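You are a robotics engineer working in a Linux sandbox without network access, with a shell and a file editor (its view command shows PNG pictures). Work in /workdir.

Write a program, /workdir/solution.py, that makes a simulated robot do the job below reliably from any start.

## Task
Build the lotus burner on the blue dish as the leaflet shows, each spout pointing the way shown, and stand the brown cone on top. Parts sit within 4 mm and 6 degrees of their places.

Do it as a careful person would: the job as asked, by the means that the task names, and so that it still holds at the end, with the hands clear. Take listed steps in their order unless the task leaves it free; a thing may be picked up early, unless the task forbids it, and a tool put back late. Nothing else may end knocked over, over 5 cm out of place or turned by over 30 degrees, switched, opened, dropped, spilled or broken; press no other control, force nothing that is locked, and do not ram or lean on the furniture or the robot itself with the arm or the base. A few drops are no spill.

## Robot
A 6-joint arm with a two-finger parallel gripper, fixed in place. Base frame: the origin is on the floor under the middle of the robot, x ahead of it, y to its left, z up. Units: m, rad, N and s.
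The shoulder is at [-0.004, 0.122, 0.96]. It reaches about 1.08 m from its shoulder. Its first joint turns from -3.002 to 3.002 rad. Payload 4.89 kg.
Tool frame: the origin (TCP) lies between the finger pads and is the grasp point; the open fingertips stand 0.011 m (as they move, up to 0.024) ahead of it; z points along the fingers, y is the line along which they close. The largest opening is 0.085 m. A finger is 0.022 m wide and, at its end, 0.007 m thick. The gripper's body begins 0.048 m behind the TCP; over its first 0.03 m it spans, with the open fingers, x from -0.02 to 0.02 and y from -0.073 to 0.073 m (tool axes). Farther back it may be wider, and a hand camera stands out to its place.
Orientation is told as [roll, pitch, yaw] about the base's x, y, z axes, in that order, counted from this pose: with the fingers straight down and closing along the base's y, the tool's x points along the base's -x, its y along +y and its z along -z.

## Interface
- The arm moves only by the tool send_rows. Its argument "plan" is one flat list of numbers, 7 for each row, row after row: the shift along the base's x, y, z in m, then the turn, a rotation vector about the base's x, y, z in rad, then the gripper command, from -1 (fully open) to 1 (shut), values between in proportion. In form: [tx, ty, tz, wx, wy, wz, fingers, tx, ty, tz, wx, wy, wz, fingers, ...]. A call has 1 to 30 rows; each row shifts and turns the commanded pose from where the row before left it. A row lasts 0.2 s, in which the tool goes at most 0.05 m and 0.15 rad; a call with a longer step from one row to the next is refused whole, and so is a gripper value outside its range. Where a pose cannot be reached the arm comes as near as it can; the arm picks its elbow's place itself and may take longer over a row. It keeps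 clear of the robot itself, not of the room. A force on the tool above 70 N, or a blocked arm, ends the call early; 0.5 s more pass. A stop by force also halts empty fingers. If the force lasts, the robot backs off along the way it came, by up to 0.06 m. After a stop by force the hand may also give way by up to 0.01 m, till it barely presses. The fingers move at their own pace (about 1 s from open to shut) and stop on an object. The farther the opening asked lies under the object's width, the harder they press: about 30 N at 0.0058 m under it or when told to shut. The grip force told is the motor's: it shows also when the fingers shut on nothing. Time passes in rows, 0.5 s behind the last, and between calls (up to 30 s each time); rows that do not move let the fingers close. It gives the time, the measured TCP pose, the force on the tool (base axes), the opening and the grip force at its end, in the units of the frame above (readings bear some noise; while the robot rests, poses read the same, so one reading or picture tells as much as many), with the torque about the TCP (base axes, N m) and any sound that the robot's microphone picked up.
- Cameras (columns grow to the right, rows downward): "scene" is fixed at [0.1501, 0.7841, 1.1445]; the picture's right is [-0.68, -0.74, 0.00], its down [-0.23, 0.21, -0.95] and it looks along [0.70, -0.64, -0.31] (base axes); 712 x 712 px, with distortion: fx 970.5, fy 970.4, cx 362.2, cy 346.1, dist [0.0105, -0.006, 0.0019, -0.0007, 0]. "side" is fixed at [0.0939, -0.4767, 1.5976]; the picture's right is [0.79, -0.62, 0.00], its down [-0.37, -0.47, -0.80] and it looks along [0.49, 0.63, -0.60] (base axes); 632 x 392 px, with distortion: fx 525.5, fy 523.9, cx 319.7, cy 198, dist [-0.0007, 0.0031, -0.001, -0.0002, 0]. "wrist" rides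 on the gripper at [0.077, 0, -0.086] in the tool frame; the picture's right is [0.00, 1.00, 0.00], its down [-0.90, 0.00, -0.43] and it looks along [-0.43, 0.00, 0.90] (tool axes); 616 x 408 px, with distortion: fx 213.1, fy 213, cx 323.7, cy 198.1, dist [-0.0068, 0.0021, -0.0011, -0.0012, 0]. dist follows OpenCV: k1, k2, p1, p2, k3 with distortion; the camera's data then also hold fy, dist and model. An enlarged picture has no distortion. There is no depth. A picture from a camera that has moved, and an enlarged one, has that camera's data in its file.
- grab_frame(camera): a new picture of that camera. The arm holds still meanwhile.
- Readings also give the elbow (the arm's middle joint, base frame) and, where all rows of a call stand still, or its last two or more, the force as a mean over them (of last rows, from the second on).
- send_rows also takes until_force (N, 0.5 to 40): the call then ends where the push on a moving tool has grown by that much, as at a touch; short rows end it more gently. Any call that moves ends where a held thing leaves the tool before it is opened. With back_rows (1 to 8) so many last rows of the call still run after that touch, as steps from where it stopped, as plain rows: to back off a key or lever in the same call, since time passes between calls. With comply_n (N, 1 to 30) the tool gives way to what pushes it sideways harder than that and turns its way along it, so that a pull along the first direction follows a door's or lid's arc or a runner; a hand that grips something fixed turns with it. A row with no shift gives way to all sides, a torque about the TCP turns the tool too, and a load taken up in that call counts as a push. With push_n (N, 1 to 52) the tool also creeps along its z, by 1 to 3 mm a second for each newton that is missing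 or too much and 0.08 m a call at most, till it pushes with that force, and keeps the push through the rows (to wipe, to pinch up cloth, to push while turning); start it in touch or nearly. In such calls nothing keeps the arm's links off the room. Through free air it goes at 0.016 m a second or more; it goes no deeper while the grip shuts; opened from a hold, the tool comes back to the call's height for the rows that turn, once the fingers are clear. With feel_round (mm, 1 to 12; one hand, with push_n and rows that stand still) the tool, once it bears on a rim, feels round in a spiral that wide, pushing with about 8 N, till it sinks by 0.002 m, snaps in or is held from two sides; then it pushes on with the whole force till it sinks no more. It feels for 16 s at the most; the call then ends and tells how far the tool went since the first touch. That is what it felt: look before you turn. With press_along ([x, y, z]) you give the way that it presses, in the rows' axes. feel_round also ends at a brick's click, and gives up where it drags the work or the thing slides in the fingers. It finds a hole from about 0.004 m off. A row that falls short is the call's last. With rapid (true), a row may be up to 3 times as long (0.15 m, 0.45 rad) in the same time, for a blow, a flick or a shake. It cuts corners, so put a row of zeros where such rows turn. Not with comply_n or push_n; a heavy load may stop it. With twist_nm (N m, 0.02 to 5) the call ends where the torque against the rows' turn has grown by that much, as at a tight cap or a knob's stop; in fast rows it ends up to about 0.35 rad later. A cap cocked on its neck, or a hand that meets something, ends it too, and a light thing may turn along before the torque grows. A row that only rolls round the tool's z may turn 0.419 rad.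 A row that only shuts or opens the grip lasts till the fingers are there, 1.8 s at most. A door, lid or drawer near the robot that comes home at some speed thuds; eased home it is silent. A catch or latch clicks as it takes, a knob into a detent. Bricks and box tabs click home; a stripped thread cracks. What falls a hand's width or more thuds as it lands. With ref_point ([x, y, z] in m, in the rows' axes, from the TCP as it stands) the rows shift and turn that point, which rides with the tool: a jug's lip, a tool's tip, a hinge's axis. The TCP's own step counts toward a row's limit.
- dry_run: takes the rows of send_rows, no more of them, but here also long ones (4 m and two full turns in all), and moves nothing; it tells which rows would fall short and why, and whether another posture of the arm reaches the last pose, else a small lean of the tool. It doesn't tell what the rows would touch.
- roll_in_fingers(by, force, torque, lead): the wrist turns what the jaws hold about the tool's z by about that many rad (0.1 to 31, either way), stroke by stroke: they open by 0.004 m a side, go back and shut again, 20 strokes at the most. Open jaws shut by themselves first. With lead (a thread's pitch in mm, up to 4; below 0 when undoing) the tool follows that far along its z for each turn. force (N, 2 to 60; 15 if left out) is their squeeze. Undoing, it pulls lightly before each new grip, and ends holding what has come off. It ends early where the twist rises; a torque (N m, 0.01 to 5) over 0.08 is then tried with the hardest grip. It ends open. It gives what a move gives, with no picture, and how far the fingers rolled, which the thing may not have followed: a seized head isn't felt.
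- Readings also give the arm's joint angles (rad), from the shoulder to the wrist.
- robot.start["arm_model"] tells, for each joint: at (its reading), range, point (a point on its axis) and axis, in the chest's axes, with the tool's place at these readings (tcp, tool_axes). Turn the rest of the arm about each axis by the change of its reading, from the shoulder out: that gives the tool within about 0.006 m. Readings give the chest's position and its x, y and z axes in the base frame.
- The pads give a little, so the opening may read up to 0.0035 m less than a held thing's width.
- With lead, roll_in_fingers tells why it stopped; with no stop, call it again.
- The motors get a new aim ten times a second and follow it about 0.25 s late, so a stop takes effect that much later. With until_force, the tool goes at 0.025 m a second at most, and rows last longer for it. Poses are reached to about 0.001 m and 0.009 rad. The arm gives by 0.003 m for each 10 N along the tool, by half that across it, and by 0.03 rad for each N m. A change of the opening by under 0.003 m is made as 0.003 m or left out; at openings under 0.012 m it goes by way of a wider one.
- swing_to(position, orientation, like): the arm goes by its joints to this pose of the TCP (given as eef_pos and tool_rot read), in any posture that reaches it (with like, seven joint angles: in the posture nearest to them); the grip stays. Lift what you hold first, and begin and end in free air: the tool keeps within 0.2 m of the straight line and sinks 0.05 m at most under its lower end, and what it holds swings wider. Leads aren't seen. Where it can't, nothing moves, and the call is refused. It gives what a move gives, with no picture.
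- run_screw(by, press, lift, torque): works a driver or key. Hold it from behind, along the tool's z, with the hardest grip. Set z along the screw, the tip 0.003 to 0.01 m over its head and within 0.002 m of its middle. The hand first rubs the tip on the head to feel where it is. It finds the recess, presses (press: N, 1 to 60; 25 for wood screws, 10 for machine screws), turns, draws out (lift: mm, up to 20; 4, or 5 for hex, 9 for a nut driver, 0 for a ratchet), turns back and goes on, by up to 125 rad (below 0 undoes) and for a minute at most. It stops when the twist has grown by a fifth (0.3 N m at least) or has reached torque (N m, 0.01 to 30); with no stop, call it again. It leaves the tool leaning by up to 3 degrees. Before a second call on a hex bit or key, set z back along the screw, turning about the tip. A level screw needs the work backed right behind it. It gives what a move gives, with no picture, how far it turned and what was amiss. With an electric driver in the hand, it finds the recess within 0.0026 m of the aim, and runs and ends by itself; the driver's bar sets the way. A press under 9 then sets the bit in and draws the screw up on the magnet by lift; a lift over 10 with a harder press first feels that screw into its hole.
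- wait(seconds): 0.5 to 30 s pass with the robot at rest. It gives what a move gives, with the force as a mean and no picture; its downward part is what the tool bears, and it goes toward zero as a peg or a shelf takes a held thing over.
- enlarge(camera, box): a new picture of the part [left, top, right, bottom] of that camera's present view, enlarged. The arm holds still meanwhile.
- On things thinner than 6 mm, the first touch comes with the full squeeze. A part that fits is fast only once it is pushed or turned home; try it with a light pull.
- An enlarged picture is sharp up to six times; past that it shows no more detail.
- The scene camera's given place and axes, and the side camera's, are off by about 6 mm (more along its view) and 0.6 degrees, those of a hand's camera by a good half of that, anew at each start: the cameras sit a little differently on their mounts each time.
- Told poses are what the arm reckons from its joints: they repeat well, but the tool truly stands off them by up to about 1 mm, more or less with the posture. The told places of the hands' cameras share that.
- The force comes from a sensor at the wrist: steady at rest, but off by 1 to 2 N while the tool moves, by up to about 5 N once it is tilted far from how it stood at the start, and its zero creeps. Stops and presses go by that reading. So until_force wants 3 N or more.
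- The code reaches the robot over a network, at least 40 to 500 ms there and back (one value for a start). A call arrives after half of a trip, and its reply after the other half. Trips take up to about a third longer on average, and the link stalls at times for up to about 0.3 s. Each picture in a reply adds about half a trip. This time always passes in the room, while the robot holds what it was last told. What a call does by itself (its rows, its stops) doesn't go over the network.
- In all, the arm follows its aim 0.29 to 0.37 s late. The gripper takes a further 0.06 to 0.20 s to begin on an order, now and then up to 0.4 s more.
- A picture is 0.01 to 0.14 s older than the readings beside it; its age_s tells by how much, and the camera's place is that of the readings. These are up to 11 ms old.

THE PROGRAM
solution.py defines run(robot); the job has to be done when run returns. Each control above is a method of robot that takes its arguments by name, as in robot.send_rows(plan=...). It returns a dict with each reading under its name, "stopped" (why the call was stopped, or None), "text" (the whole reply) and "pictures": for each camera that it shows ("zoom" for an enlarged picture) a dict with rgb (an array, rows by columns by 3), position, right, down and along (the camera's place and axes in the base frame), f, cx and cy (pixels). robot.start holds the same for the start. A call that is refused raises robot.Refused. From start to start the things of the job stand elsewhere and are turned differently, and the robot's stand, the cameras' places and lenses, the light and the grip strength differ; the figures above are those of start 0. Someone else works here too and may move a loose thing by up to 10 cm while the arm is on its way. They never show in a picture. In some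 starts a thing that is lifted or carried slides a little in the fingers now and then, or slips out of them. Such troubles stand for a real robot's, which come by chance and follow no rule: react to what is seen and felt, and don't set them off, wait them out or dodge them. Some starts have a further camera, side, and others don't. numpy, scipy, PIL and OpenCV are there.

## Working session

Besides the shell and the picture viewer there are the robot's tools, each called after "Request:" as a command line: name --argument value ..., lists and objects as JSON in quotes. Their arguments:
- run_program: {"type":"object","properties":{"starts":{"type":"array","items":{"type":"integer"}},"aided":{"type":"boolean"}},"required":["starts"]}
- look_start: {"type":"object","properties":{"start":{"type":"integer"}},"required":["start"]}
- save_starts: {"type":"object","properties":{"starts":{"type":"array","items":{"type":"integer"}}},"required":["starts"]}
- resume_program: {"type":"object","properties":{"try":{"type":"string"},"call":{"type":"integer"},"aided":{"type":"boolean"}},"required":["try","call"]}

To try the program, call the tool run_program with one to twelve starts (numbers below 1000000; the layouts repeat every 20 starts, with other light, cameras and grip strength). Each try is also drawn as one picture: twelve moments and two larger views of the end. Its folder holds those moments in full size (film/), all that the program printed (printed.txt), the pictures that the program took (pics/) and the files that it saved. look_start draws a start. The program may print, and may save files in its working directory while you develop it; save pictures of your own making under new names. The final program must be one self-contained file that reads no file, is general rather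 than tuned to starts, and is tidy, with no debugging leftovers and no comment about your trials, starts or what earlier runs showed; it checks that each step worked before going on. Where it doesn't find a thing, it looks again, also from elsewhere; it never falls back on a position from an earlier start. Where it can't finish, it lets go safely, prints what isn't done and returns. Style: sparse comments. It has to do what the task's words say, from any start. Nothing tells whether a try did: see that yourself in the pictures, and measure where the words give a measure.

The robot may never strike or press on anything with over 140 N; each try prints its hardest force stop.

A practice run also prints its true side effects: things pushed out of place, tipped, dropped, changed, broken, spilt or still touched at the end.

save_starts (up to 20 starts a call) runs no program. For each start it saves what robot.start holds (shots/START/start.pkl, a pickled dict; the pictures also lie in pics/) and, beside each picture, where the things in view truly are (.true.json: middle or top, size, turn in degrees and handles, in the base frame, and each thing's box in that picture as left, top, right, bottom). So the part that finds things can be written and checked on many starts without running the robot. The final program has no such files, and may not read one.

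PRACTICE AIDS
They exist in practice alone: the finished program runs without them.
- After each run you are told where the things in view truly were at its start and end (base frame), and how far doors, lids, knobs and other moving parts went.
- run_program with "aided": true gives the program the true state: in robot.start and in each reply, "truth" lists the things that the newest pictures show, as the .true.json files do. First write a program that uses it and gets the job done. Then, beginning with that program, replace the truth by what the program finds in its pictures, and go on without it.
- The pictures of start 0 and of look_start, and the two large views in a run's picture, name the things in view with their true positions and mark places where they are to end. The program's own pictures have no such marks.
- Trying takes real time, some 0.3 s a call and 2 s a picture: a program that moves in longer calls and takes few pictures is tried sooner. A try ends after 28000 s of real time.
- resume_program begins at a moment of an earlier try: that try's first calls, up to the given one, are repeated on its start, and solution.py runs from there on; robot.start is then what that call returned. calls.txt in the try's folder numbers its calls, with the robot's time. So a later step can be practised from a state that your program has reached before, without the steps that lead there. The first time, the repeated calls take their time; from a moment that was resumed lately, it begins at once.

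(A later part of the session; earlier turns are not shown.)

Request:
run_program --starts '[1200,1201,1202,1203,1204,1205,1206,1207,1208,1209,1210,1211]'

```text
start 1200: the program ran to its end; ended at 640 s after 338 calls; force stops 0; side effects: none; picture: runs/026_start1200/film.png
truly, at the start (base frame, m): short brass stem middle [0.741, 0.377, 0.763], turned -13.0 degrees; green leaf bowl middle [0.603, 0.093, 0.755], turned 48.0 degrees; medium brass stem middle [0.688, 0.421, 0.781], turned 91.0 degrees; yellow leaf bowl middle [0.776, 0.047, 0.755], turned 23.0 degrees; long brass stem middle [0.733, 0.422, 0.799], turned 91.0 degrees; pink leaf bowl middle [0.581, 0.299, 0.755], turned 59.0 degrees; brown smoke-fall cone middle [0.808, 0.447, 0.761], turned 93.0 degrees; sampler box lid flap middle [0.708, -0.117, 0.741], turned to 0.0 degrees (shut 90.0, open 0.0); sampler box left lid wing middle [0.608, -0.217, 0.741], turned to 0.0 degrees (shut 90.0, open 0.0); sampler box lid middle [0.709, -0.218, 0.741], turned to 0.0 degrees (shut 90.0, open 0.0); blue pond dish middle [0.726, 0.257, 0.754], turned -89.0 degrees
truly, at the end (base frame, m): short brass stem middle [0.716, 0.253, 0.772], turned -12.0 degrees; green leaf bowl middle [0.711, 0.255, 0.796], turned 163.0 degrees; medium brass stem middle [0.755, 0.228, 0.79], turned 94.0 degrees; yellow leaf bowl middle [0.75, 0.231, 0.832], turned 148.0 degrees; long brass stem middle [0.76, 0.274, 0.808], turned 99.0 degrees; pink leaf bowl middle [0.759, 0.269, 0.868], turned -93.0 degrees; brown smoke-fall cone middle [0.76, 0.275, 0.892], turned 93.0 degrees; blue pond dish middle [0.726, 0.257, 0.754], turned -89.0 degrees; burner leaflet middle [0.936, 0.261, 0.873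], turned -89.0 degrees
truly, parts that move: sampler box lid flap turns from 90 (shut) to 0 (open) degrees: 0 at the start, 0 to 0 on the way, 0 at the end; sampler box left lid wing turns from 90 (shut) to 0 (open) degrees: 0 at the start, 0 to 0 on the way, 0 at the end; sampler box lid turns from 90 (shut) to 0 (open) degrees: 0 at the start, 0 to 0 on the way, 0 at the end; sampler box right lid wing turns from 90 (shut) to 0 (open) degrees: 0 at the start, 0 to 0 on the way, 0 at the end; sampler box back wall turns from 90 (shut) to 0 (open) degrees: -0 at the start, -0 to -0 on the way, -0 at the end; sampler box left back ear turns from 90 (shut) to 0 (open) degrees: 0 at the start, 0 to 0 on the way, 0 at the end; sampler box right back ear turns from 90 (shut) to 0 (open) degrees: 0 at the start, 0 to 0 on the way, 0 at the end; sampler box left side turns from 90 (shut) to 0 (open) degrees: 0 at the start, 0 to 0 on the way, 0 at the end
the yellow bowl is not between the fingers
The burner is built.

start 1201: the program ran to its end; ended at 454 s after 294 calls; force stops 0; side effects: none; picture: runs/026_start1201/film.png
truly, at the start (base frame, m): short brass stem middle [0.556, 0.368, 0.763], turned -69.0 degrees; green leaf bowl middle [0.551, 0.267, 0.755], turned 62.0 degrees; medium brass stem middle [0.644, 0.463, 0.781], turned 95.0 degrees; yellow leaf bowl middle [0.572, 0.05, 0.755], turned -30.0 degrees; long brass stem middle [0.688, 0.466, 0.799], turned 95.0 degrees; pink leaf bowl middle [0.735, 0.13, 0.755], turned 89.0 degrees; brown smoke-fall cone middle [0.629, 0.42, 0.761], turned -28.0 degrees; sampler box lid flap middle [0.696, -0.073, 0.741], turned to 0.0 degrees (shut 90.0, open 0.0); blue pond dish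 middle [0.692, 0.301, 0.754], turned -85.0 degrees; sampler box left lid wing middle [0.603, -0.179, 0.741], turned to 0.0 degrees (shut 90.0, open 0.0); sampler box lid middle [0.704, -0.174, 0.741], turned to 0.0 degrees (shut 90.0, open 0.0)
truly, at the end (base frame, m): short brass stem middle [0.682, 0.296, 0.772], turned -69.0 degrees; green leaf bowl middle [0.677, 0.298, 0.796], turned 167.0 degrees; medium brass stem middle [0.723, 0.274, 0.79], turned 94.0 degrees; yellow leaf bowl middle [0.718, 0.277, 0.832], turned 151.0 degrees; long brass stem middle [0.724, 0.321, 0.808], turned 95.0 degrees; pink leaf bowl middle [0.723, 0.315, 0.868], turned -92.0 degrees; brown smoke-fall cone middle [0.724, 0.321, 0.892], turned -28.0 degrees; blue pond dish middle [0.692, 0.301, 0.754], turned -85.0 degrees; burner leaflet middle [0.906, 0.28, 0.873], turned -84.0 degrees
truly, parts that move: sampler box lid flap turns from 90 (shut) to 0 (open) degrees: 0 at the start, 0 to 0 on the way, 0 at the end; sampler box left lid wing turns from 90 (shut) to 0 (open) degrees: 0 at the start, 0 to 0 on the way, 0 at the end; sampler box lid turns from 90 (shut) to 0 (open) degrees: 0 at the start, 0 to 0 on the way, 0 at the end; sampler box right lid wing turns from 90 (shut) to 0 (open) degrees: 0 at the start, 0 to 0 on the way, 0 at the end; sampler box back wall turns from 90 (shut) to 0 (open) degrees: -0 at the start, -0 to -0 on the way, -0 at the end; sampler box left back ear turns from 90 (shut) to 0 (open) degrees: 0 at the start, 0 to 0 on the way, 0 at the end; sampler box right back ear turns from 90 (shut) to 0 (open) degrees: 0 at the start, 0 to 0 on the way, 0 at the end
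the yellow bowl is not where it was
The burner is built.

start 1202: the program ran to its end; ended at 438 s after 300 calls; force stops 0; side effects: none; picture: runs/026_start1202/film.png
truly, at the start (base frame, m): short brass stem middle [0.785, 0.338, 0.763], turned -92.0 degrees; green leaf bowl middle [0.655, 0.176, 0.755], turned -115.0 degrees; medium brass stem middle [0.759, 0.394, 0.781], turned 90.0 degrees; yellow leaf bowl middle [0.73, 0.07, 0.755], turned 70.0 degrees; long brass stem middle [0.804, 0.394, 0.799], turned 90.0 degrees; pink leaf bowl middle [0.655, 0.301, 0.755], turned -142.0 degrees; brown smoke-fall cone middle [0.747, 0.346, 0.761], turned 32.0 degrees
truly, at the end (base frame, m): short brass stem middle [0.785, 0.225, 0.772], turned -92.0 degrees; green leaf bowl middle [0.78, 0.227, 0.796], turned 163.0 degrees; medium brass stem middle [0.824, 0.2, 0.79], turned 91.0 degrees; yellow leaf bowl middle [0.819, 0.203, 0.832], turned 147.0 degrees; long brass stem middle [0.829, 0.247, 0.808], turned 91.0 degrees; pink leaf bowl middle [0.828, 0.241, 0.868], turned -96.0 degrees; brown smoke-fall cone middle [0.829, 0.247, 0.892], turned 33.0 degrees; blue pond dish middle [0.795, 0.229, 0.754], turned -90.0 degrees; burner leaflet middle [1.006, 0.231, 0.873], turned -90.0 degrees
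truly, parts that move: sampler box lid flap turns from 90 (shut) to 0 (open) degrees: 0 at the start, 0 to 0 on the way, 0 at the end; sampler box lid turns from 90 (shut) to 0 (open) degrees: 0 at the start, 0 to 0 on the way, 0 at the end; sampler box left lid wing turns from 90 (shut) to 0 (open) degrees: 0 at the start, 0 to 0 on the way, 0 at the end; sampler box right lid wing turns from 90 (shut) to 0 (open) degrees: 0 at the start, 0 to 0 on the way, 0 at the end; sampler box back wall turns from 90 (shut) to 0 (open) degrees: -0 at the start, -0 to -0 on the way, -0 at the end; sampler box left back ear turns from 90 (shut) to 0 (open) degrees: 0 at the start, 0 to 0 on the way, 0 at the end; sampler box right back ear turns from 90 (shut) to 0 (open) degrees: 0 at the start, 0 to 0 on the way, 0 at the end
the views of the dish don't agree
The burner is built.

start 1203: the program ran to its end; ended at 406 s after 276 calls; force stops 0; side effects: none; picture: runs/026_start1203/film.png
truly, at the start (base frame, m): short brass stem middle [0.711, 0.283, 0.763], turned 96.0 degrees; green leaf bowl middle [0.569, 0.011, 0.755], turned -38.0 degrees; medium brass stem middle [0.658, 0.336, 0.781], turned 93.0 degrees; yellow leaf bowl middle [0.653, -0.077, 0.755], turned -175.0 degrees; long brass stem middle [0.703, 0.338, 0.799], turned 93.0 degrees; pink leaf bowl middle [0.758, -0.087, 0.755], turned 180.0 degrees; brown smoke-fall cone middle [0.555, 0.242, 0.761], turned 61.0 degrees; blue pond dish middle [0.701, 0.173, 0.754], turned -87.0 degrees
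truly, at the end (base frame, m): short brass stem middle [0.691, 0.168, 0.772], turned 93.0 degrees; green leaf bowl middle [0.686, 0.17, 0.796], turned 165.0 degrees; medium brass stem middle [0.731, 0.144, 0.79], turned 90.0 degrees; yellow leaf bowl middle [0.727, 0.147, 0.832], turned 149.0 degrees; long brass stem middle [0.734, 0.191, 0.808], turned 90.0 degrees; pink leaf bowl middle [0.734, 0.186, 0.868], turned -93.0 degrees; brown smoke-fall cone middle [0.734, 0.191, 0.892], turned 57.0 degrees; blue pond dish middle [0.701, 0.173, 0.754], turned -87.0 degrees; burner leaflet middle [0.902, 0.188, 0.873], turned -88.0 degrees
truly, parts that move: sampler box lid flap turns from 90 (shut) to 0 (open) degrees: 0 at the start, 0 to 0 on the way, 0 at the end; sampler box lid turns from 90 (shut) to 0 (open) degrees: 0 at the start, 0 to 0 on the way, 0 at the end; sampler box left lid wing turns from 90 (shut) to 0 (open) degrees: 0 at the start, 0 to 0 on the way, 0 at the end; sampler box right lid wing turns from 90 (shut) to 0 (open) degrees: 0 at the start, 0 to 0 on the way, 0 at the end; sampler box back wall turns from 90 (shut) to 0 (open) degrees: -0 at the start, -0 to -0 on the way, -0 at the end; sampler box left back ear turns from 90 (shut) to 0 (open) degrees: 0 at the start, 0 to 0 on the way, 0 at the end; sampler box right back ear turns from 90 (shut) to 0 (open) degrees: 0 at the start, 0 to 0 on the way, 0 at the end
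The burner is built.

start 1204: the program ran to its end; ended at 553 s after 311 calls; force stops 0; side effects: none; picture: runs/026_start1204/film.png
truly, at the start (base frame, m): short brass stem middle [0.481, 0.236, 0.763], turned -135.0 degrees; green leaf bowl middle [0.632, 0.038, 0.755], turned -89.0 degrees; medium brass stem middle [0.617, 0.392, 0.781], turned 92.0 degrees; yellow leaf bowl middle [0.767, -0.052, 0.755], turned -119.0 degrees; long brass stem middle [0.662, 0.394, 0.799], turned 92.0 degrees; pink leaf bowl middle [0.546, 0.076, 0.755], turned 62.0 degrees; brown smoke-fall cone middle [0.622, 0.427, 0.761], turned 25.0 degrees
truly, at the end (base frame, m): short brass stem middle [0.649, 0.224, 0.772], turned -138.0 degrees; green leaf bowl middle [0.644, 0.226, 0.796], turned 165.0 degrees; medium brass stem middle [0.689, 0.2, 0.79], turned 95.0 degrees; yellow leaf bowl middle [0.685, 0.202, 0.832], turned 149.0 degrees; long brass stem middle [0.693, 0.247, 0.808], turned 96.0 degrees; pink leaf bowl middle [0.692, 0.242, 0.868], turned -93.0 degrees; brown smoke-fall cone middle [0.693, 0.247, 0.892], turned 28.0 degrees; blue pond dish middle [0.66, 0.229, 0.754], turned -88.0 degrees; burner leaflet middle [0.87, 0.238, 0.873], turned -88.0 degrees
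truly, parts that move: sampler box lid flap turns from 90 (shut) to 0 (open) degrees: 0 at the start, 0 to 0 on the way, 0 at the end; sampler box left lid wing turns from 90 (shut) to 0 (open) degrees: 0 at the start, 0 to 0 on the way, 0 at the end; sampler box lid turns from 90 (shut) to 0 (open) degrees: 0 at the start, 0 to 0 on the way, 0 at the end; sampler box right lid wing turns from 90 (shut) to 0 (open) degrees: 0 at the start, 0 to 0 on the way, 0 at the end; sampler box back wall turns from 90 (shut) to 0 (open) degrees: -0 at the start, -0 to -0 on the way, -0 at the end; sampler box left back ear turns from 90 (shut) to 0 (open) degrees: 0 at the start, 0 to 0 on the way, 0 at the end; sampler box right back ear turns from 90 (shut) to 0 (open) degrees: 0 at the start, 0 to 0 on the way, 0 at the end
the pink bowl is not where it was
The burner is built.

start 1205: the program ran to its end; ended at 400 s after 272 calls; force stops 0; side effects: none; picture: runs/026_start1205/film.png
truly, at the start (base frame, m): short brass stem middle [0.847, 0.255, 0.763], turned 7.0 degrees; green leaf bowl middle [0.671, 0.005, 0.755], turned 113.0 degrees; medium brass stem middle [0.789, 0.307, 0.781], turned 88.0 degrees; yellow leaf bowl middle [0.775, 0.002, 0.755], turned -77.0 degrees; long brass stem middle [0.834, 0.305, 0.799], turned 88.0 degrees; pink leaf bowl middle [0.792, -0.138, 0.755], turned 159.0 degrees; brown smoke-fall cone middle [0.697, 0.099, 0.761], turned -57.0 degrees; blue pond dish middle [0.818, 0.141, 0.754], turned -92.0 degrees
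truly, at the end (base frame, m): short brass stem middle [0.808, 0.137, 0.772], turned 5.0 degrees; green leaf bowl middle [0.803, 0.139, 0.796], turned 161.0 degrees; medium brass stem middle [0.846, 0.11, 0.79], turned 86.0 degrees; yellow leaf bowl middle [0.842, 0.113, 0.832], turned 145.0 degrees; long brass stem middle [0.853, 0.156, 0.808], turned 86.0 degrees; pink leaf bowl middle [0.852, 0.151, 0.868], turned -98.0 degrees; brown smoke-fall cone middle [0.853, 0.156, 0.892], turned -59.0 degrees; blue pond dish middle [0.818, 0.141, 0.754], turned -92.0 degrees; burner leaflet middle [1.029, 0.134, 0.873], turned -92.0 degrees
truly, parts that move: sampler box lid flap turns from 90 (shut) to 0 (open) degrees: 0 at the start, 0 to 0 on the way, 0 at the end; sampler box lid turns from 90 (shut) to 0 (open) degrees: 0 at the start, 0 to 0 on the way, 0 at the end; sampler box left lid wing turns from 90 (shut) to 0 (open) degrees: 0 at the start, 0 to 0 on the way, 0 at the end; sampler box right lid wing turns from 90 (shut) to 0 (open) degrees: 0 at the start, 0 to 0 on the way, 0 at the end; sampler box back wall turns from 90 (shut) to 0 (open) degrees: -0 at the start, -0 to -0 on the way, -0 at the end; sampler box left back ear turns from 90 (shut) to 0 (open) degrees: 0 at the start, 0 to 0 on the way, 0 at the end; sampler box right back ear turns from 90 (shut) to 0 (open) degrees: 0 at the start, 0 to 0 on the way, 0 at the end
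The burner is built.

start 1206: the program ran to its end; ended at 388 s after 265 calls; force stops 0; side effects: none; picture: runs/026_start1206/film.png
truly, at the start (base frame, m): short brass stem middle [0.88, 0.15, 0.763], turned 64.0 degrees; green leaf bowl middle [0.825, -0.252, 0.755], turned 168.0 degrees; medium brass stem middle [0.766, 0.178, 0.781], turned 84.0 degrees; yellow leaf bowl middle [0.72, -0.15, 0.755], turned 163.0 degrees; long brass stem middle [0.811, 0.174, 0.799], turned 84.0 degrees; pink leaf bowl middle [0.608, -0.173, 0.755], turned 108.0 degrees; brown smoke-fall cone middle [0.788, 0.125, 0.761], turned 92.0 degrees; sampler box lid flap middle [0.723, -0.358, 0.741], turned to 0.0 degrees (shut 90.0, open 0.0); sampler box left lid wing middle [0.612, -0.446, 0.741], turned to 0.0 degrees (shut 90.0, open 0.0); sampler box lid middle [0.712, -0.459, 0.741], turned to 0.0 degrees (shut 90.0, open 0.0); sampler box left back ear middle [0.591, -0.554, 0.741], turned to 0.0 degrees (shut 90.0, open 0.0); sampler box right lid wing middle [0.813, -0.466, 0.741], turned to 0.0 degrees (shut 90.0, open 0.0); sampler box back wall middle [0.702, -0.564, 0.741], turned to -0.0 degrees (shut 90.0, open 0.0)
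truly, at the end (base frame, m): short brass stem middle [0.774, 0.008, 0.772], turned 64.0 degrees; green leaf bowl middle [0.769, 0.01, 0.796], turned 157.0 degrees; medium brass stem middle [0.81, -0.022, 0.79], turned 84.0 degrees; yellow leaf bowl middle [0.806, -0.018, 0.832], turned 141.0 degrees; long brass stem middle [0.82, 0.024, 0.808], turned 84.0 degrees; pink leaf bowl middle [0.819, 0.019, 0.868], turned -102.0 degrees; brown smoke-fall cone middle [0.82, 0.024, 0.892], turned 91.0 degrees; blue pond dish middle [0.784, 0.011, 0.754], turned -96.0 degrees; burner leaflet middle [0.994, -0.01, 0.873], turned -96.0 degrees
truly, parts that move: sampler box lid flap turns from 90 (shut) to 0 (open) degrees: 0 at the start, 0 to 0 on the way, 0 at the end; sampler box left lid wing turns from 90 (shut) to 0 (open) degrees: 0 at the start, 0 to 0 on the way, 0 at the end; sampler box lid turns from 90 (shut) to 0 (open) degrees: 0 at the start, 0 to 0 on the way, 0 at the end; sampler box left back ear turns from 90 (shut) to 0 (open) degrees: 0 at the start, 0 to 0 on the way, 0 at the end; sampler box right lid wing turns from 90 (shut) to 0 (open) degrees: 0 at the start, 0 to 0 on the way, 0 at the end; sampler box back wall turns from 90 (shut) to 0 (open) degrees: -0 at the start, -0 to -0 on the way, -0 at the end; sampler box right back ear turns from 90 (shut) to 0 (open) degrees: 0 at the start, 0 to 0 on the way, 0 at the end
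The burner is built.

start 1207: the program ran to its end; ended at 452 s after 289 calls; force stops 0; side effects: none; picture: runs/026_start1207/film.png
truly, at the start (base frame, m): short brass stem middle [0.609, 0.326, 0.763], turned 40.0 degrees; green leaf bowl middle [0.712, 0.098, 0.755], turned 110.0 degrees; medium brass stem middle [0.746, 0.445, 0.781], turned 95.0 degrees; yellow leaf bowl middle [0.813, 0.092, 0.755], turned -155.0 degrees; long brass stem middle [0.79, 0.449, 0.799], turned 95.0 degrees; pink leaf bowl middle [0.647, 0.222, 0.755], turned -58.0 degrees; brown smoke-fall cone middle [0.612, 0.461, 0.761], turned -15.0 degrees; sampler box left lid wing middle [0.713, -0.197, 0.741], turned to 0.0 degrees (shut 90.0, open 0.0); sampler box lid flap middle [0.805, -0.09, 0.741], turned to 0.0 degrees (shut 90.0, open 0.0)
truly, at the end (base frame, m): short brass stem middle [0.786, 0.279, 0.772], turned 43.0 degrees; green leaf bowl middle [0.78, 0.28, 0.796], turned 168.0 degrees; medium brass stem middle [0.827, 0.257, 0.79], turned 96.0 degrees; yellow leaf bowl middle [0.822, 0.259, 0.832], turned 151.0 degrees; long brass stem middle [0.828, 0.304, 0.808], turned 96.0 degrees; pink leaf bowl middle [0.828, 0.298, 0.868], turned -90.0 degrees; brown smoke-fall cone middle [0.828, 0.304, 0.892], turned -14.0 degrees; blue pond dish middle [0.795, 0.284, 0.754], turned -85.0 degrees; burner leaflet middle [1.005, 0.303, 0.873], turned -85.0 degrees
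truly, parts that move: sampler box left lid wing turns from 90 (shut) to 0 (open) degrees: 0 at the start, 0 to 0 on the way, 0 at the end; sampler box lid flap turns from 90 (shut) to 0 (open) degrees: 0 at the start, 0 to 0 on the way, 0 at the end; sampler box lid turns from 90 (shut) to 0 (open) degrees: 0 at the start, 0 to 0 on the way, 0 at the end; sampler box right lid wing turns from 90 (shut) to 0 (open) degrees: 0 at the start, 0 to 0 on the way, 0 at the end; sampler box back wall turns from 90 (shut) to 0 (open) degrees: -0 at the start, -0 to -0 on the way, -0 at the end; sampler box left back ear turns from 90 (shut) to 0 (open) degrees: 0 at the start, 0 to 0 on the way, 0 at the end; sampler box right back ear turns from 90 (shut) to 0 (open) degrees: 0 at the start, 0 to 0 on the way, 0 at the end
the yellow bowl is not where it was
The burner is built.

start 1208: the program ran to its end; ended at 595 s after 308 calls; force stops 0; side effects: none; picture: runs/026_start1208/film.png
truly, at the start (base frame, m): short brass stem middle [0.834, 0.343, 0.763], turned 81.0 degrees; green leaf bowl middle [0.647, 0.01, 0.755], turned -80.0 degrees; medium brass stem middle [0.757, 0.332, 0.781], turned 85.0 degrees; yellow leaf bowl middle [0.628, -0.079, 0.755], turned 163.0 degrees; long brass stem middle [0.802, 0.328, 0.799], turned 85.0 degrees; pink leaf bowl middle [0.755, 0.017, 0.755], turned 11.0 degrees; brown smoke-fall cone middle [0.842, 0.279, 0.761], turned -171.0 degrees; sampler box left lid wing middle [0.613, -0.295, 0.741], turned to 0.0 degrees (shut 90.0, open 0.0); sampler box lid flap middle [0.722, -0.205, 0.741], turned to 0.0 degrees (shut 90.0, open 0.0); sampler box lid middle [0.713, -0.306, 0.741], turned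 to 0.0 degrees (shut 90.0, open 0.0)
truly, at the end (base frame, m): short brass stem middle [0.768, 0.161, 0.772], turned 81.0 degrees; green leaf bowl middle [0.763, 0.163, 0.796], turned 158.0 degrees; medium brass stem middle [0.804, 0.132, 0.79], turned 85.0 degrees; yellow leaf bowl middle [0.8, 0.135, 0.832], turned 142.0 degrees; long brass stem middle [0.813, 0.178, 0.808], turned 85.0 degrees; pink leaf bowl middle [0.812, 0.173, 0.868], turned -101.0 degrees; brown smoke-fall cone middle [0.814, 0.178, 0.892], turned -171.0 degrees; blue pond dish middle [0.778, 0.164, 0.754], turned -95.0 degrees; burner leaflet middle [0.985, 0.106, 0.873], turned -96.0 degrees
truly, parts that move: sampler box left lid wing turns from 90 (shut) to 0 (open) degrees: 0 at the start, 0 to 0 on the way, 0 at the end; sampler box lid flap turns from 90 (shut) to 0 (open) degrees: 0 at the start, 0 to 0 on the way, 0 at the end; sampler box lid turns from 90 (shut) to 0 (open) degrees: 0 at the start, 0 to 0 on the way, 0 at the end; sampler box right lid wing turns from 90 (shut) to 0 (open) degrees: 0 at the start, 0 to 0 on the way, 0 at the end; sampler box back wall turns from 90 (shut) to 0 (open) degrees: -0 at the start, -0 to -0 on the way, -0 at the end; sampler box left back ear turns from 90 (shut) to 0 (open) degrees: 0 at the start, 0 to 0 on the way, 0 at the end; sampler box right back ear turns from 90 (shut) to 0 (open) degrees: 0 at the start, 0 to 0 on the way, 0 at the end
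the brown cone is not where it was
The burner is built.

start 1209: the program ran to its end; ended at 405 s after 260 calls; force stops 0; side effects: none; picture: runs/026_start1209/film.png
truly, at the start (base frame, m): short brass stem middle [0.656, 0.39, 0.763], turned -163.0 degrees; green leaf bowl middle [0.67, 0.183, 0.755], turned 99.0 degrees; medium brass stem middle [0.781, 0.42, 0.781], turned 90.0 degrees; yellow leaf bowl middle [0.698, 0.09, 0.755], turned -172.0 degrees; long brass stem middle [0.826, 0.42, 0.799], turned 90.0 degrees; pink leaf bowl middle [0.792, 0.084, 0.755], turned -169.0 degrees; brown smoke-fall cone middle [0.661, 0.428, 0.761], turned 2.0 degrees; blue pond dish middle [0.816, 0.255, 0.754], turned -90.0 degrees
truly, at the end (base frame, m): short brass stem middle [0.806, 0.251, 0.772], turned -163.0 degrees; green leaf bowl middle [0.801, 0.253, 0.796], turned 162.0 degrees; medium brass stem middle [0.845, 0.225, 0.79], turned 90.0 degrees; yellow leaf bowl middle [0.84, 0.228, 0.832], turned 147.0 degrees; long brass stem middle [0.85, 0.272, 0.808], turned 96.0 degrees; pink leaf bowl middle [0.849, 0.267, 0.868], turned -96.0 degrees; brown smoke-fall cone middle [0.85, 0.272, 0.892], turned 2.0 degrees; blue pond dish middle [0.816, 0.255, 0.754], turned -90.0 degrees; burner leaflet middle [1.032, 0.224, 0.873], turned -91.0 degrees
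truly, parts that move: sampler box lid flap turns from 90 (shut) to 0 (open) degrees: 0 at the start, 0 to 0 on the way, 0 at the end; sampler box lid turns from 90 (shut) to 0 (open) degrees: 0 at the start, 0 to 0 on the way, 0 at the end; sampler box left lid wing turns from 90 (shut) to 0 (open) degrees: 0 at the start, 0 to 0 on the way, 0 at the end; sampler box right lid wing turns from 90 (shut) to 0 (open) degrees: 0 at the start, 0 to 0 on the way, 0 at the end; sampler box back wall turns from 90 (shut) to 0 (open) degrees: -0 at the start, -0 to -0 on the way, -0 at the end; sampler box left back ear turns from 90 (shut) to 0 (open) degrees: 0 at the start, 0 to 0 on the way, 0 at the end; sampler box right back ear turns from 90 (shut) to 0 (open) degrees: 0 at the start, 0 to 0 on the way, 0 at the end
The burner is built.

start 1210: the program ran to its end; ended at 413 s after 271 calls; force stops 0; side effects: none; picture: runs/026_start1210/film.png
truly, at the start (base frame, m): short brass stem middle [0.604, 0.214, 0.763], turned 78.0 degrees; green leaf bowl middle [0.826, 0.068, 0.755], turned 11.0 degrees; medium brass stem middle [0.718, 0.479, 0.781], turned 95.0 degrees; yellow leaf bowl middle [0.697, 0.115, 0.755], turned -61.0 degrees; long brass stem middle [0.762, 0.483, 0.799], turned 95.0 degrees; pink leaf bowl middle [0.833, 0.153, 0.755], turned -120.0 degrees; brown smoke-fall cone middle [0.658, 0.272, 0.761], turned -168.0 degrees
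truly, at the end (base frame, m): short brass stem middle [0.759, 0.313, 0.772], turned 77.0 degrees; green leaf bowl middle [0.753, 0.314, 0.796], turned 168.0 degrees; medium brass stem middle [0.8, 0.291, 0.79], turned 97.0 degrees; yellow leaf bowl middle [0.795, 0.293, 0.832], turned 151.0 degrees; long brass stem middle [0.8, 0.338, 0.808], turned 97.0 degrees; pink leaf bowl middle [0.8, 0.332, 0.868], turned -90.0 degrees; brown smoke-fall cone middle [0.8, 0.337, 0.892], turned -167.0 degrees; blue pond dish middle [0.768, 0.318, 0.754], turned -85.0 degrees; burner leaflet middle [0.971, 0.276, 0.873], turned -84.0 degrees
truly, parts that move: sampler box lid flap turns from 90 (shut) to 0 (open) degrees: 0 at the start, 0 to 0 on the way, 0 at the end; sampler box left lid wing turns from 90 (shut) to 0 (open) degrees: 0 at the start, 0 to 0 on the way, 0 at the end; sampler box lid turns from 90 (shut) to 0 (open) degrees: 0 at the start, 0 to 0 on the way, 0 at the end; sampler box right lid wing turns from 90 (shut) to 0 (open) degrees: 0 at the start, 0 to 0 on the way, 0 at the end; sampler box back wall turns from 90 (shut) to 0 (open) degrees: -0 at the start, -0 to -0 on the way, -0 at the end; sampler box left back ear turns from 90 (shut) to 0 (open) degrees: 0 at the start, 0 to 0 on the way, 0 at the end; sampler box right back ear turns from 90 (shut) to 0 (open) degrees: 0 at the start, 0 to 0 on the way, 0 at the end
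The burner is built.

start 1211: the program ran to its end; ended at 420 s after 292 calls; force stops 0; side effects: none; picture: runs/026_start1211/film.png
truly, at the start (base frame, m): short brass stem middle [0.582, 0.135, 0.763], turned -53.0 degrees; green leaf bowl middle [0.648, 0.037, 0.755], turned 62.0 degrees; medium brass stem middle [0.69, 0.352, 0.781], turned 90.0 degrees; yellow leaf bowl middle [0.712, -0.075, 0.755], turned -84.0 degrees; long brass stem middle [0.735, 0.352, 0.799], turned 90.0 degrees; pink leaf bowl middle [0.609, 0.313, 0.755], turned -172.0 degrees; brown smoke-fall cone middle [0.561, 0.186, 0.761], turned -150.0 degrees; sampler box left lid wing middle [0.602, -0.285, 0.741], turned to 0.0 degrees (shut 90.0, open 0.0); sampler box lid flap middle [0.703, -0.186, 0.741], turned to 0.0 degrees (shut 90.0, open 0.0)
truly, at the end (base frame, m): short brass stem middle [0.716, 0.183, 0.772], turned -53.0 degrees; green leaf bowl middle [0.711, 0.184, 0.796], turned 163.0 degrees; medium brass stem middle [0.755, 0.157, 0.79], turned 91.0 degrees; yellow leaf bowl middle [0.751, 0.16, 0.832], turned 147.0 degrees; long brass stem middle [0.76, 0.204, 0.808], turned 91.0 degrees; pink leaf bowl middle [0.76, 0.199, 0.868], turned -96.0 degrees; brown smoke-fall cone middle [0.761, 0.204, 0.892], turned -150.0 degrees; blue pond dish middle [0.726, 0.187, 0.754], turned -90.0 degrees; burner leaflet middle [0.937, 0.181, 0.873], turned -90.0 degrees
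truly, parts that move: sampler box left lid wing turns from 90 (shut) to 0 (open) degrees: 0 at the start, 0 to 0 on the way, 0 at the end; sampler box lid flap turns from 90 (shut) to 0 (open) degrees: 0 at the start, 0 to 0 on the way, 0 at the end; sampler box lid turns from 90 (shut) to 0 (open) degrees: 0 at the start, 0 to 0 on the way, 0 at the end; sampler box right lid wing turns from 90 (shut) to 0 (open) degrees: 0 at the start, 0 to 0 on the way, 0 at the end; sampler box back wall turns from 90 (shut) to 0 (open) degrees: -0 at the start, -0 to -0 on the way, -0 at the end; sampler box left back ear turns from 90 (shut) to 0 (open) degrees: 0 at the start, 0 to 0 on the way, 0 at the end; sampler box right back ear turns from 90 (shut) to 0 (open) degrees: 0 at the start, 0 to 0 on the way, 0 at the end; sampler box left side turns from 90 (shut) to 0 (open) degrees: 0 at the start, 0 to 0 on the way, 0 at the end
The burner is built.
```

```bash
cd /workdir; ls runs/026_start1202 runs/026_start1202/pics | head -60; head -50 runs/026_start1202/calls.txt | cut -c1-150
```

```text
runs/026_start1202:
calls.txt
film
film.png
pics
printed.txt
solution.py

runs/026_start1202/pics:
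000_scene.json
000_scene.png
000_side.json
000_side.png
000_wrist.json
000_wrist.png
002_side.json
002_side.png
005_zoom.json
005_zoom.png
007_zoom.json
007_zoom.png
009_zoom.json
009_zoom.png
012_zoom.json
012_zoom.png
014_zoom.json
014_zoom.png
016_zoom.json
016_zoom.png
019_zoom.json
019_zoom.png
021_zoom.json
021_zoom.png
024_zoom.json
024_zoom.png
030_zoom.json
030_zoom.png
032_zoom.json
032_zoom.png
034_zoom.json
034_zoom.png
037_zoom.json
037_zoom.png
039_zoom.json
039_zoom.png
041_zoom.json
041_zoom.png
044_zoom.json
044_zoom.png
046_zoom.json
046_zoom.png
049_zoom.json
049_zoom.png
056_zoom.json
056_zoom.png
057_zoom.json
057_zoom.png
062_zoom.json
062_zoom.png
071_zoom.json
1 1.3 s send_rows
2 1.4 s grab_frame
3 5.7 s send_rows
4 5.8 s enlarge
5 8.2 s send_rows
6 8.2 s enlarge
7 10.2 s send_rows
8 10.3 s enlarge
9 14.7 s send_rows
10 14.8 s enlarge
11 16.6 s send_rows
12 16.7 s enlarge
13 19.3 s send_rows
14 19.4 s enlarge
15 23.6 s send_rows
16 23.7 s enlarge
17 27.3 s send_rows
18 27.4 s enlarge
19 30.8 s send_rows
20 30.9 s enlarge
21 42.6 s send_rows
22 43.9 s send_rows
23 47.7 s send_rows
24 47.8 s enlarge
25 50.1 s send_rows
26 50.2 s enlarge
27 52.2 s send_rows
28 52.3 s enlarge
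29 56.7 s send_rows
30 56.8 s enlarge
31 58.7 s send_rows
32 58.8 s enlarge
33 61.4 s send_rows
34 61.5 s enlarge
35 65.7 s send_rows
36 65.8 s enlarge
37 69.2 s send_rows
38 69.3 s enlarge
39 72.7 s send_rows
40 72.8 s enlarge
41 88.2 s send_rows
42 90.7 s send_rows
43 91.6 s send_rows
44 94.9 s send_rows
45 95.0 s enlarge
46 95.2 s enlarge
47 96.2 s send_rows
48 97.2 s send_rows
49 100.9 s send_rows
50 101.0 s enlarge
```

View /workdir/runs/026_start1200/film.png

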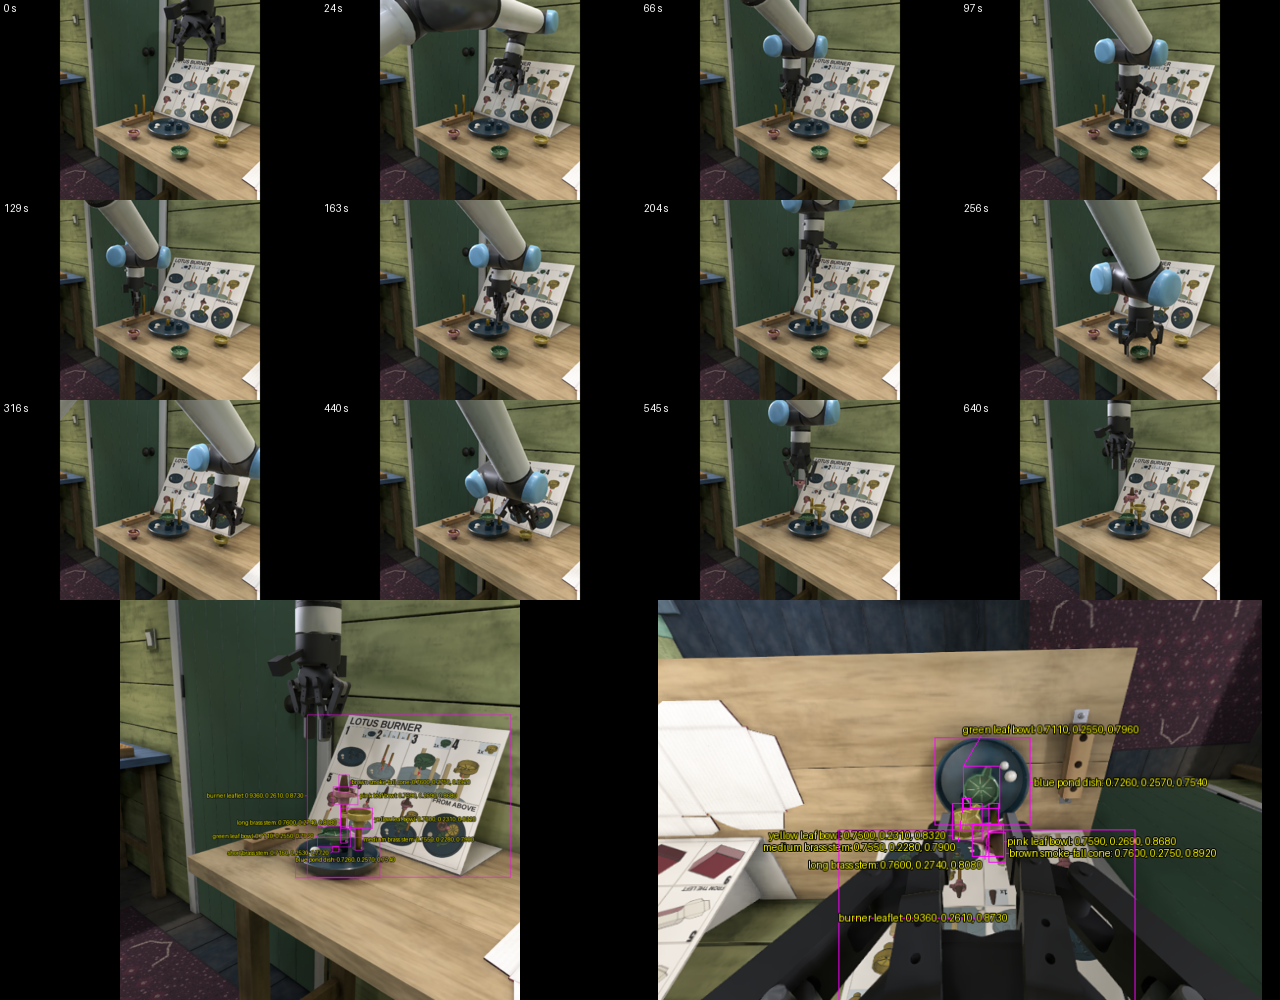

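```bash
cd /workdir && cmp solution.py final_v1.py && echo same && wc -l solution.py && cat runs/026_start1200/printed.txt && echo ---- && cat runs/026_start1202/printed.txt && ls runs/026_start1200 runs/026_start1200/pics | head -120
```

```text
same
1561 solution.py
the yellow bowl is not between the fingers
The burner is built.
----
the views of the dish don't agree
The burner is built.
runs/026_start1200:
calls.txt
film
film.png
pics
printed.txt
solution.py

runs/026_start1200/pics:
000_scene.json
000_scene.png
000_side.json
000_side.png
000_wrist.json
000_wrist.png
002_side.json
002_side.png
005_zoom.json
005_zoom.png
007_zoom.json
007_zoom.png
010_zoom.json
010_zoom.png
013_zoom.json
013_zoom.png
015_zoom.json
015_zoom.png
018_zoom.json
018_zoom.png
020_zoom.json
020_zoom.png
023_zoom.json
023_zoom.png
025_zoom.json
025_zoom.png
028_zoom.json
028_zoom.png
035_zoom.json
035_zoom.png
036_zoom.json
036_zoom.png
044_zoom.json
044_zoom.png
050_zoom.json
050_zoom.png
053_zoom.json
053_zoom.png
054_zoom.json
054_zoom.png
056_zoom.json
056_zoom.png
060_zoom.json
060_zoom.png
072_zoom.json
072_zoom.png
078_zoom.json
078_zoom.png
079_zoom.json
079_zoom.png
084_zoom.json
084_zoom.png
090_zoom.json
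090_zoom.png
092_zoom.json
092_zoom.png
093_zoom.json
093_zoom.png
096_zoom.json
096_zoom.png
101_zoom.json
101_zoom.png
112_zoom.json
112_zoom.png
118_zoom.json
118_zoom.png
119_zoom.json
119_zoom.png
125_zoom.json
125_zoom.png
131_zoom.json
131_zoom.png
133_zoom.json
133_zoom.png
134_zoom.json
134_zoom.png
137_zoom.json
137_zoom.png
141_zoom.json
141_zoom.png
151_zoom.json
151_zoom.png
158_zoom.json
158_zoom.png
159_zoom.json
159_zoom.png
162_zoom.json
162_zoom.png
169_zoom.json
169_zoom.png
172_zoom.json
172_zoom.png
173_zoom.json
173_zoom.png
174_zoom.json
174_zoom.png
176_zoom.json
176_zoom.png
181_zoom.json
181_zoom.png
190_zoom.json
190_zoom.png
195_zoom.json
195_zoom.png
196_zoom.json
196_zoom.png
198_zoom.json
198_zoom.png
199_zoom.json
199_zoom.png
203_zoom.json
```

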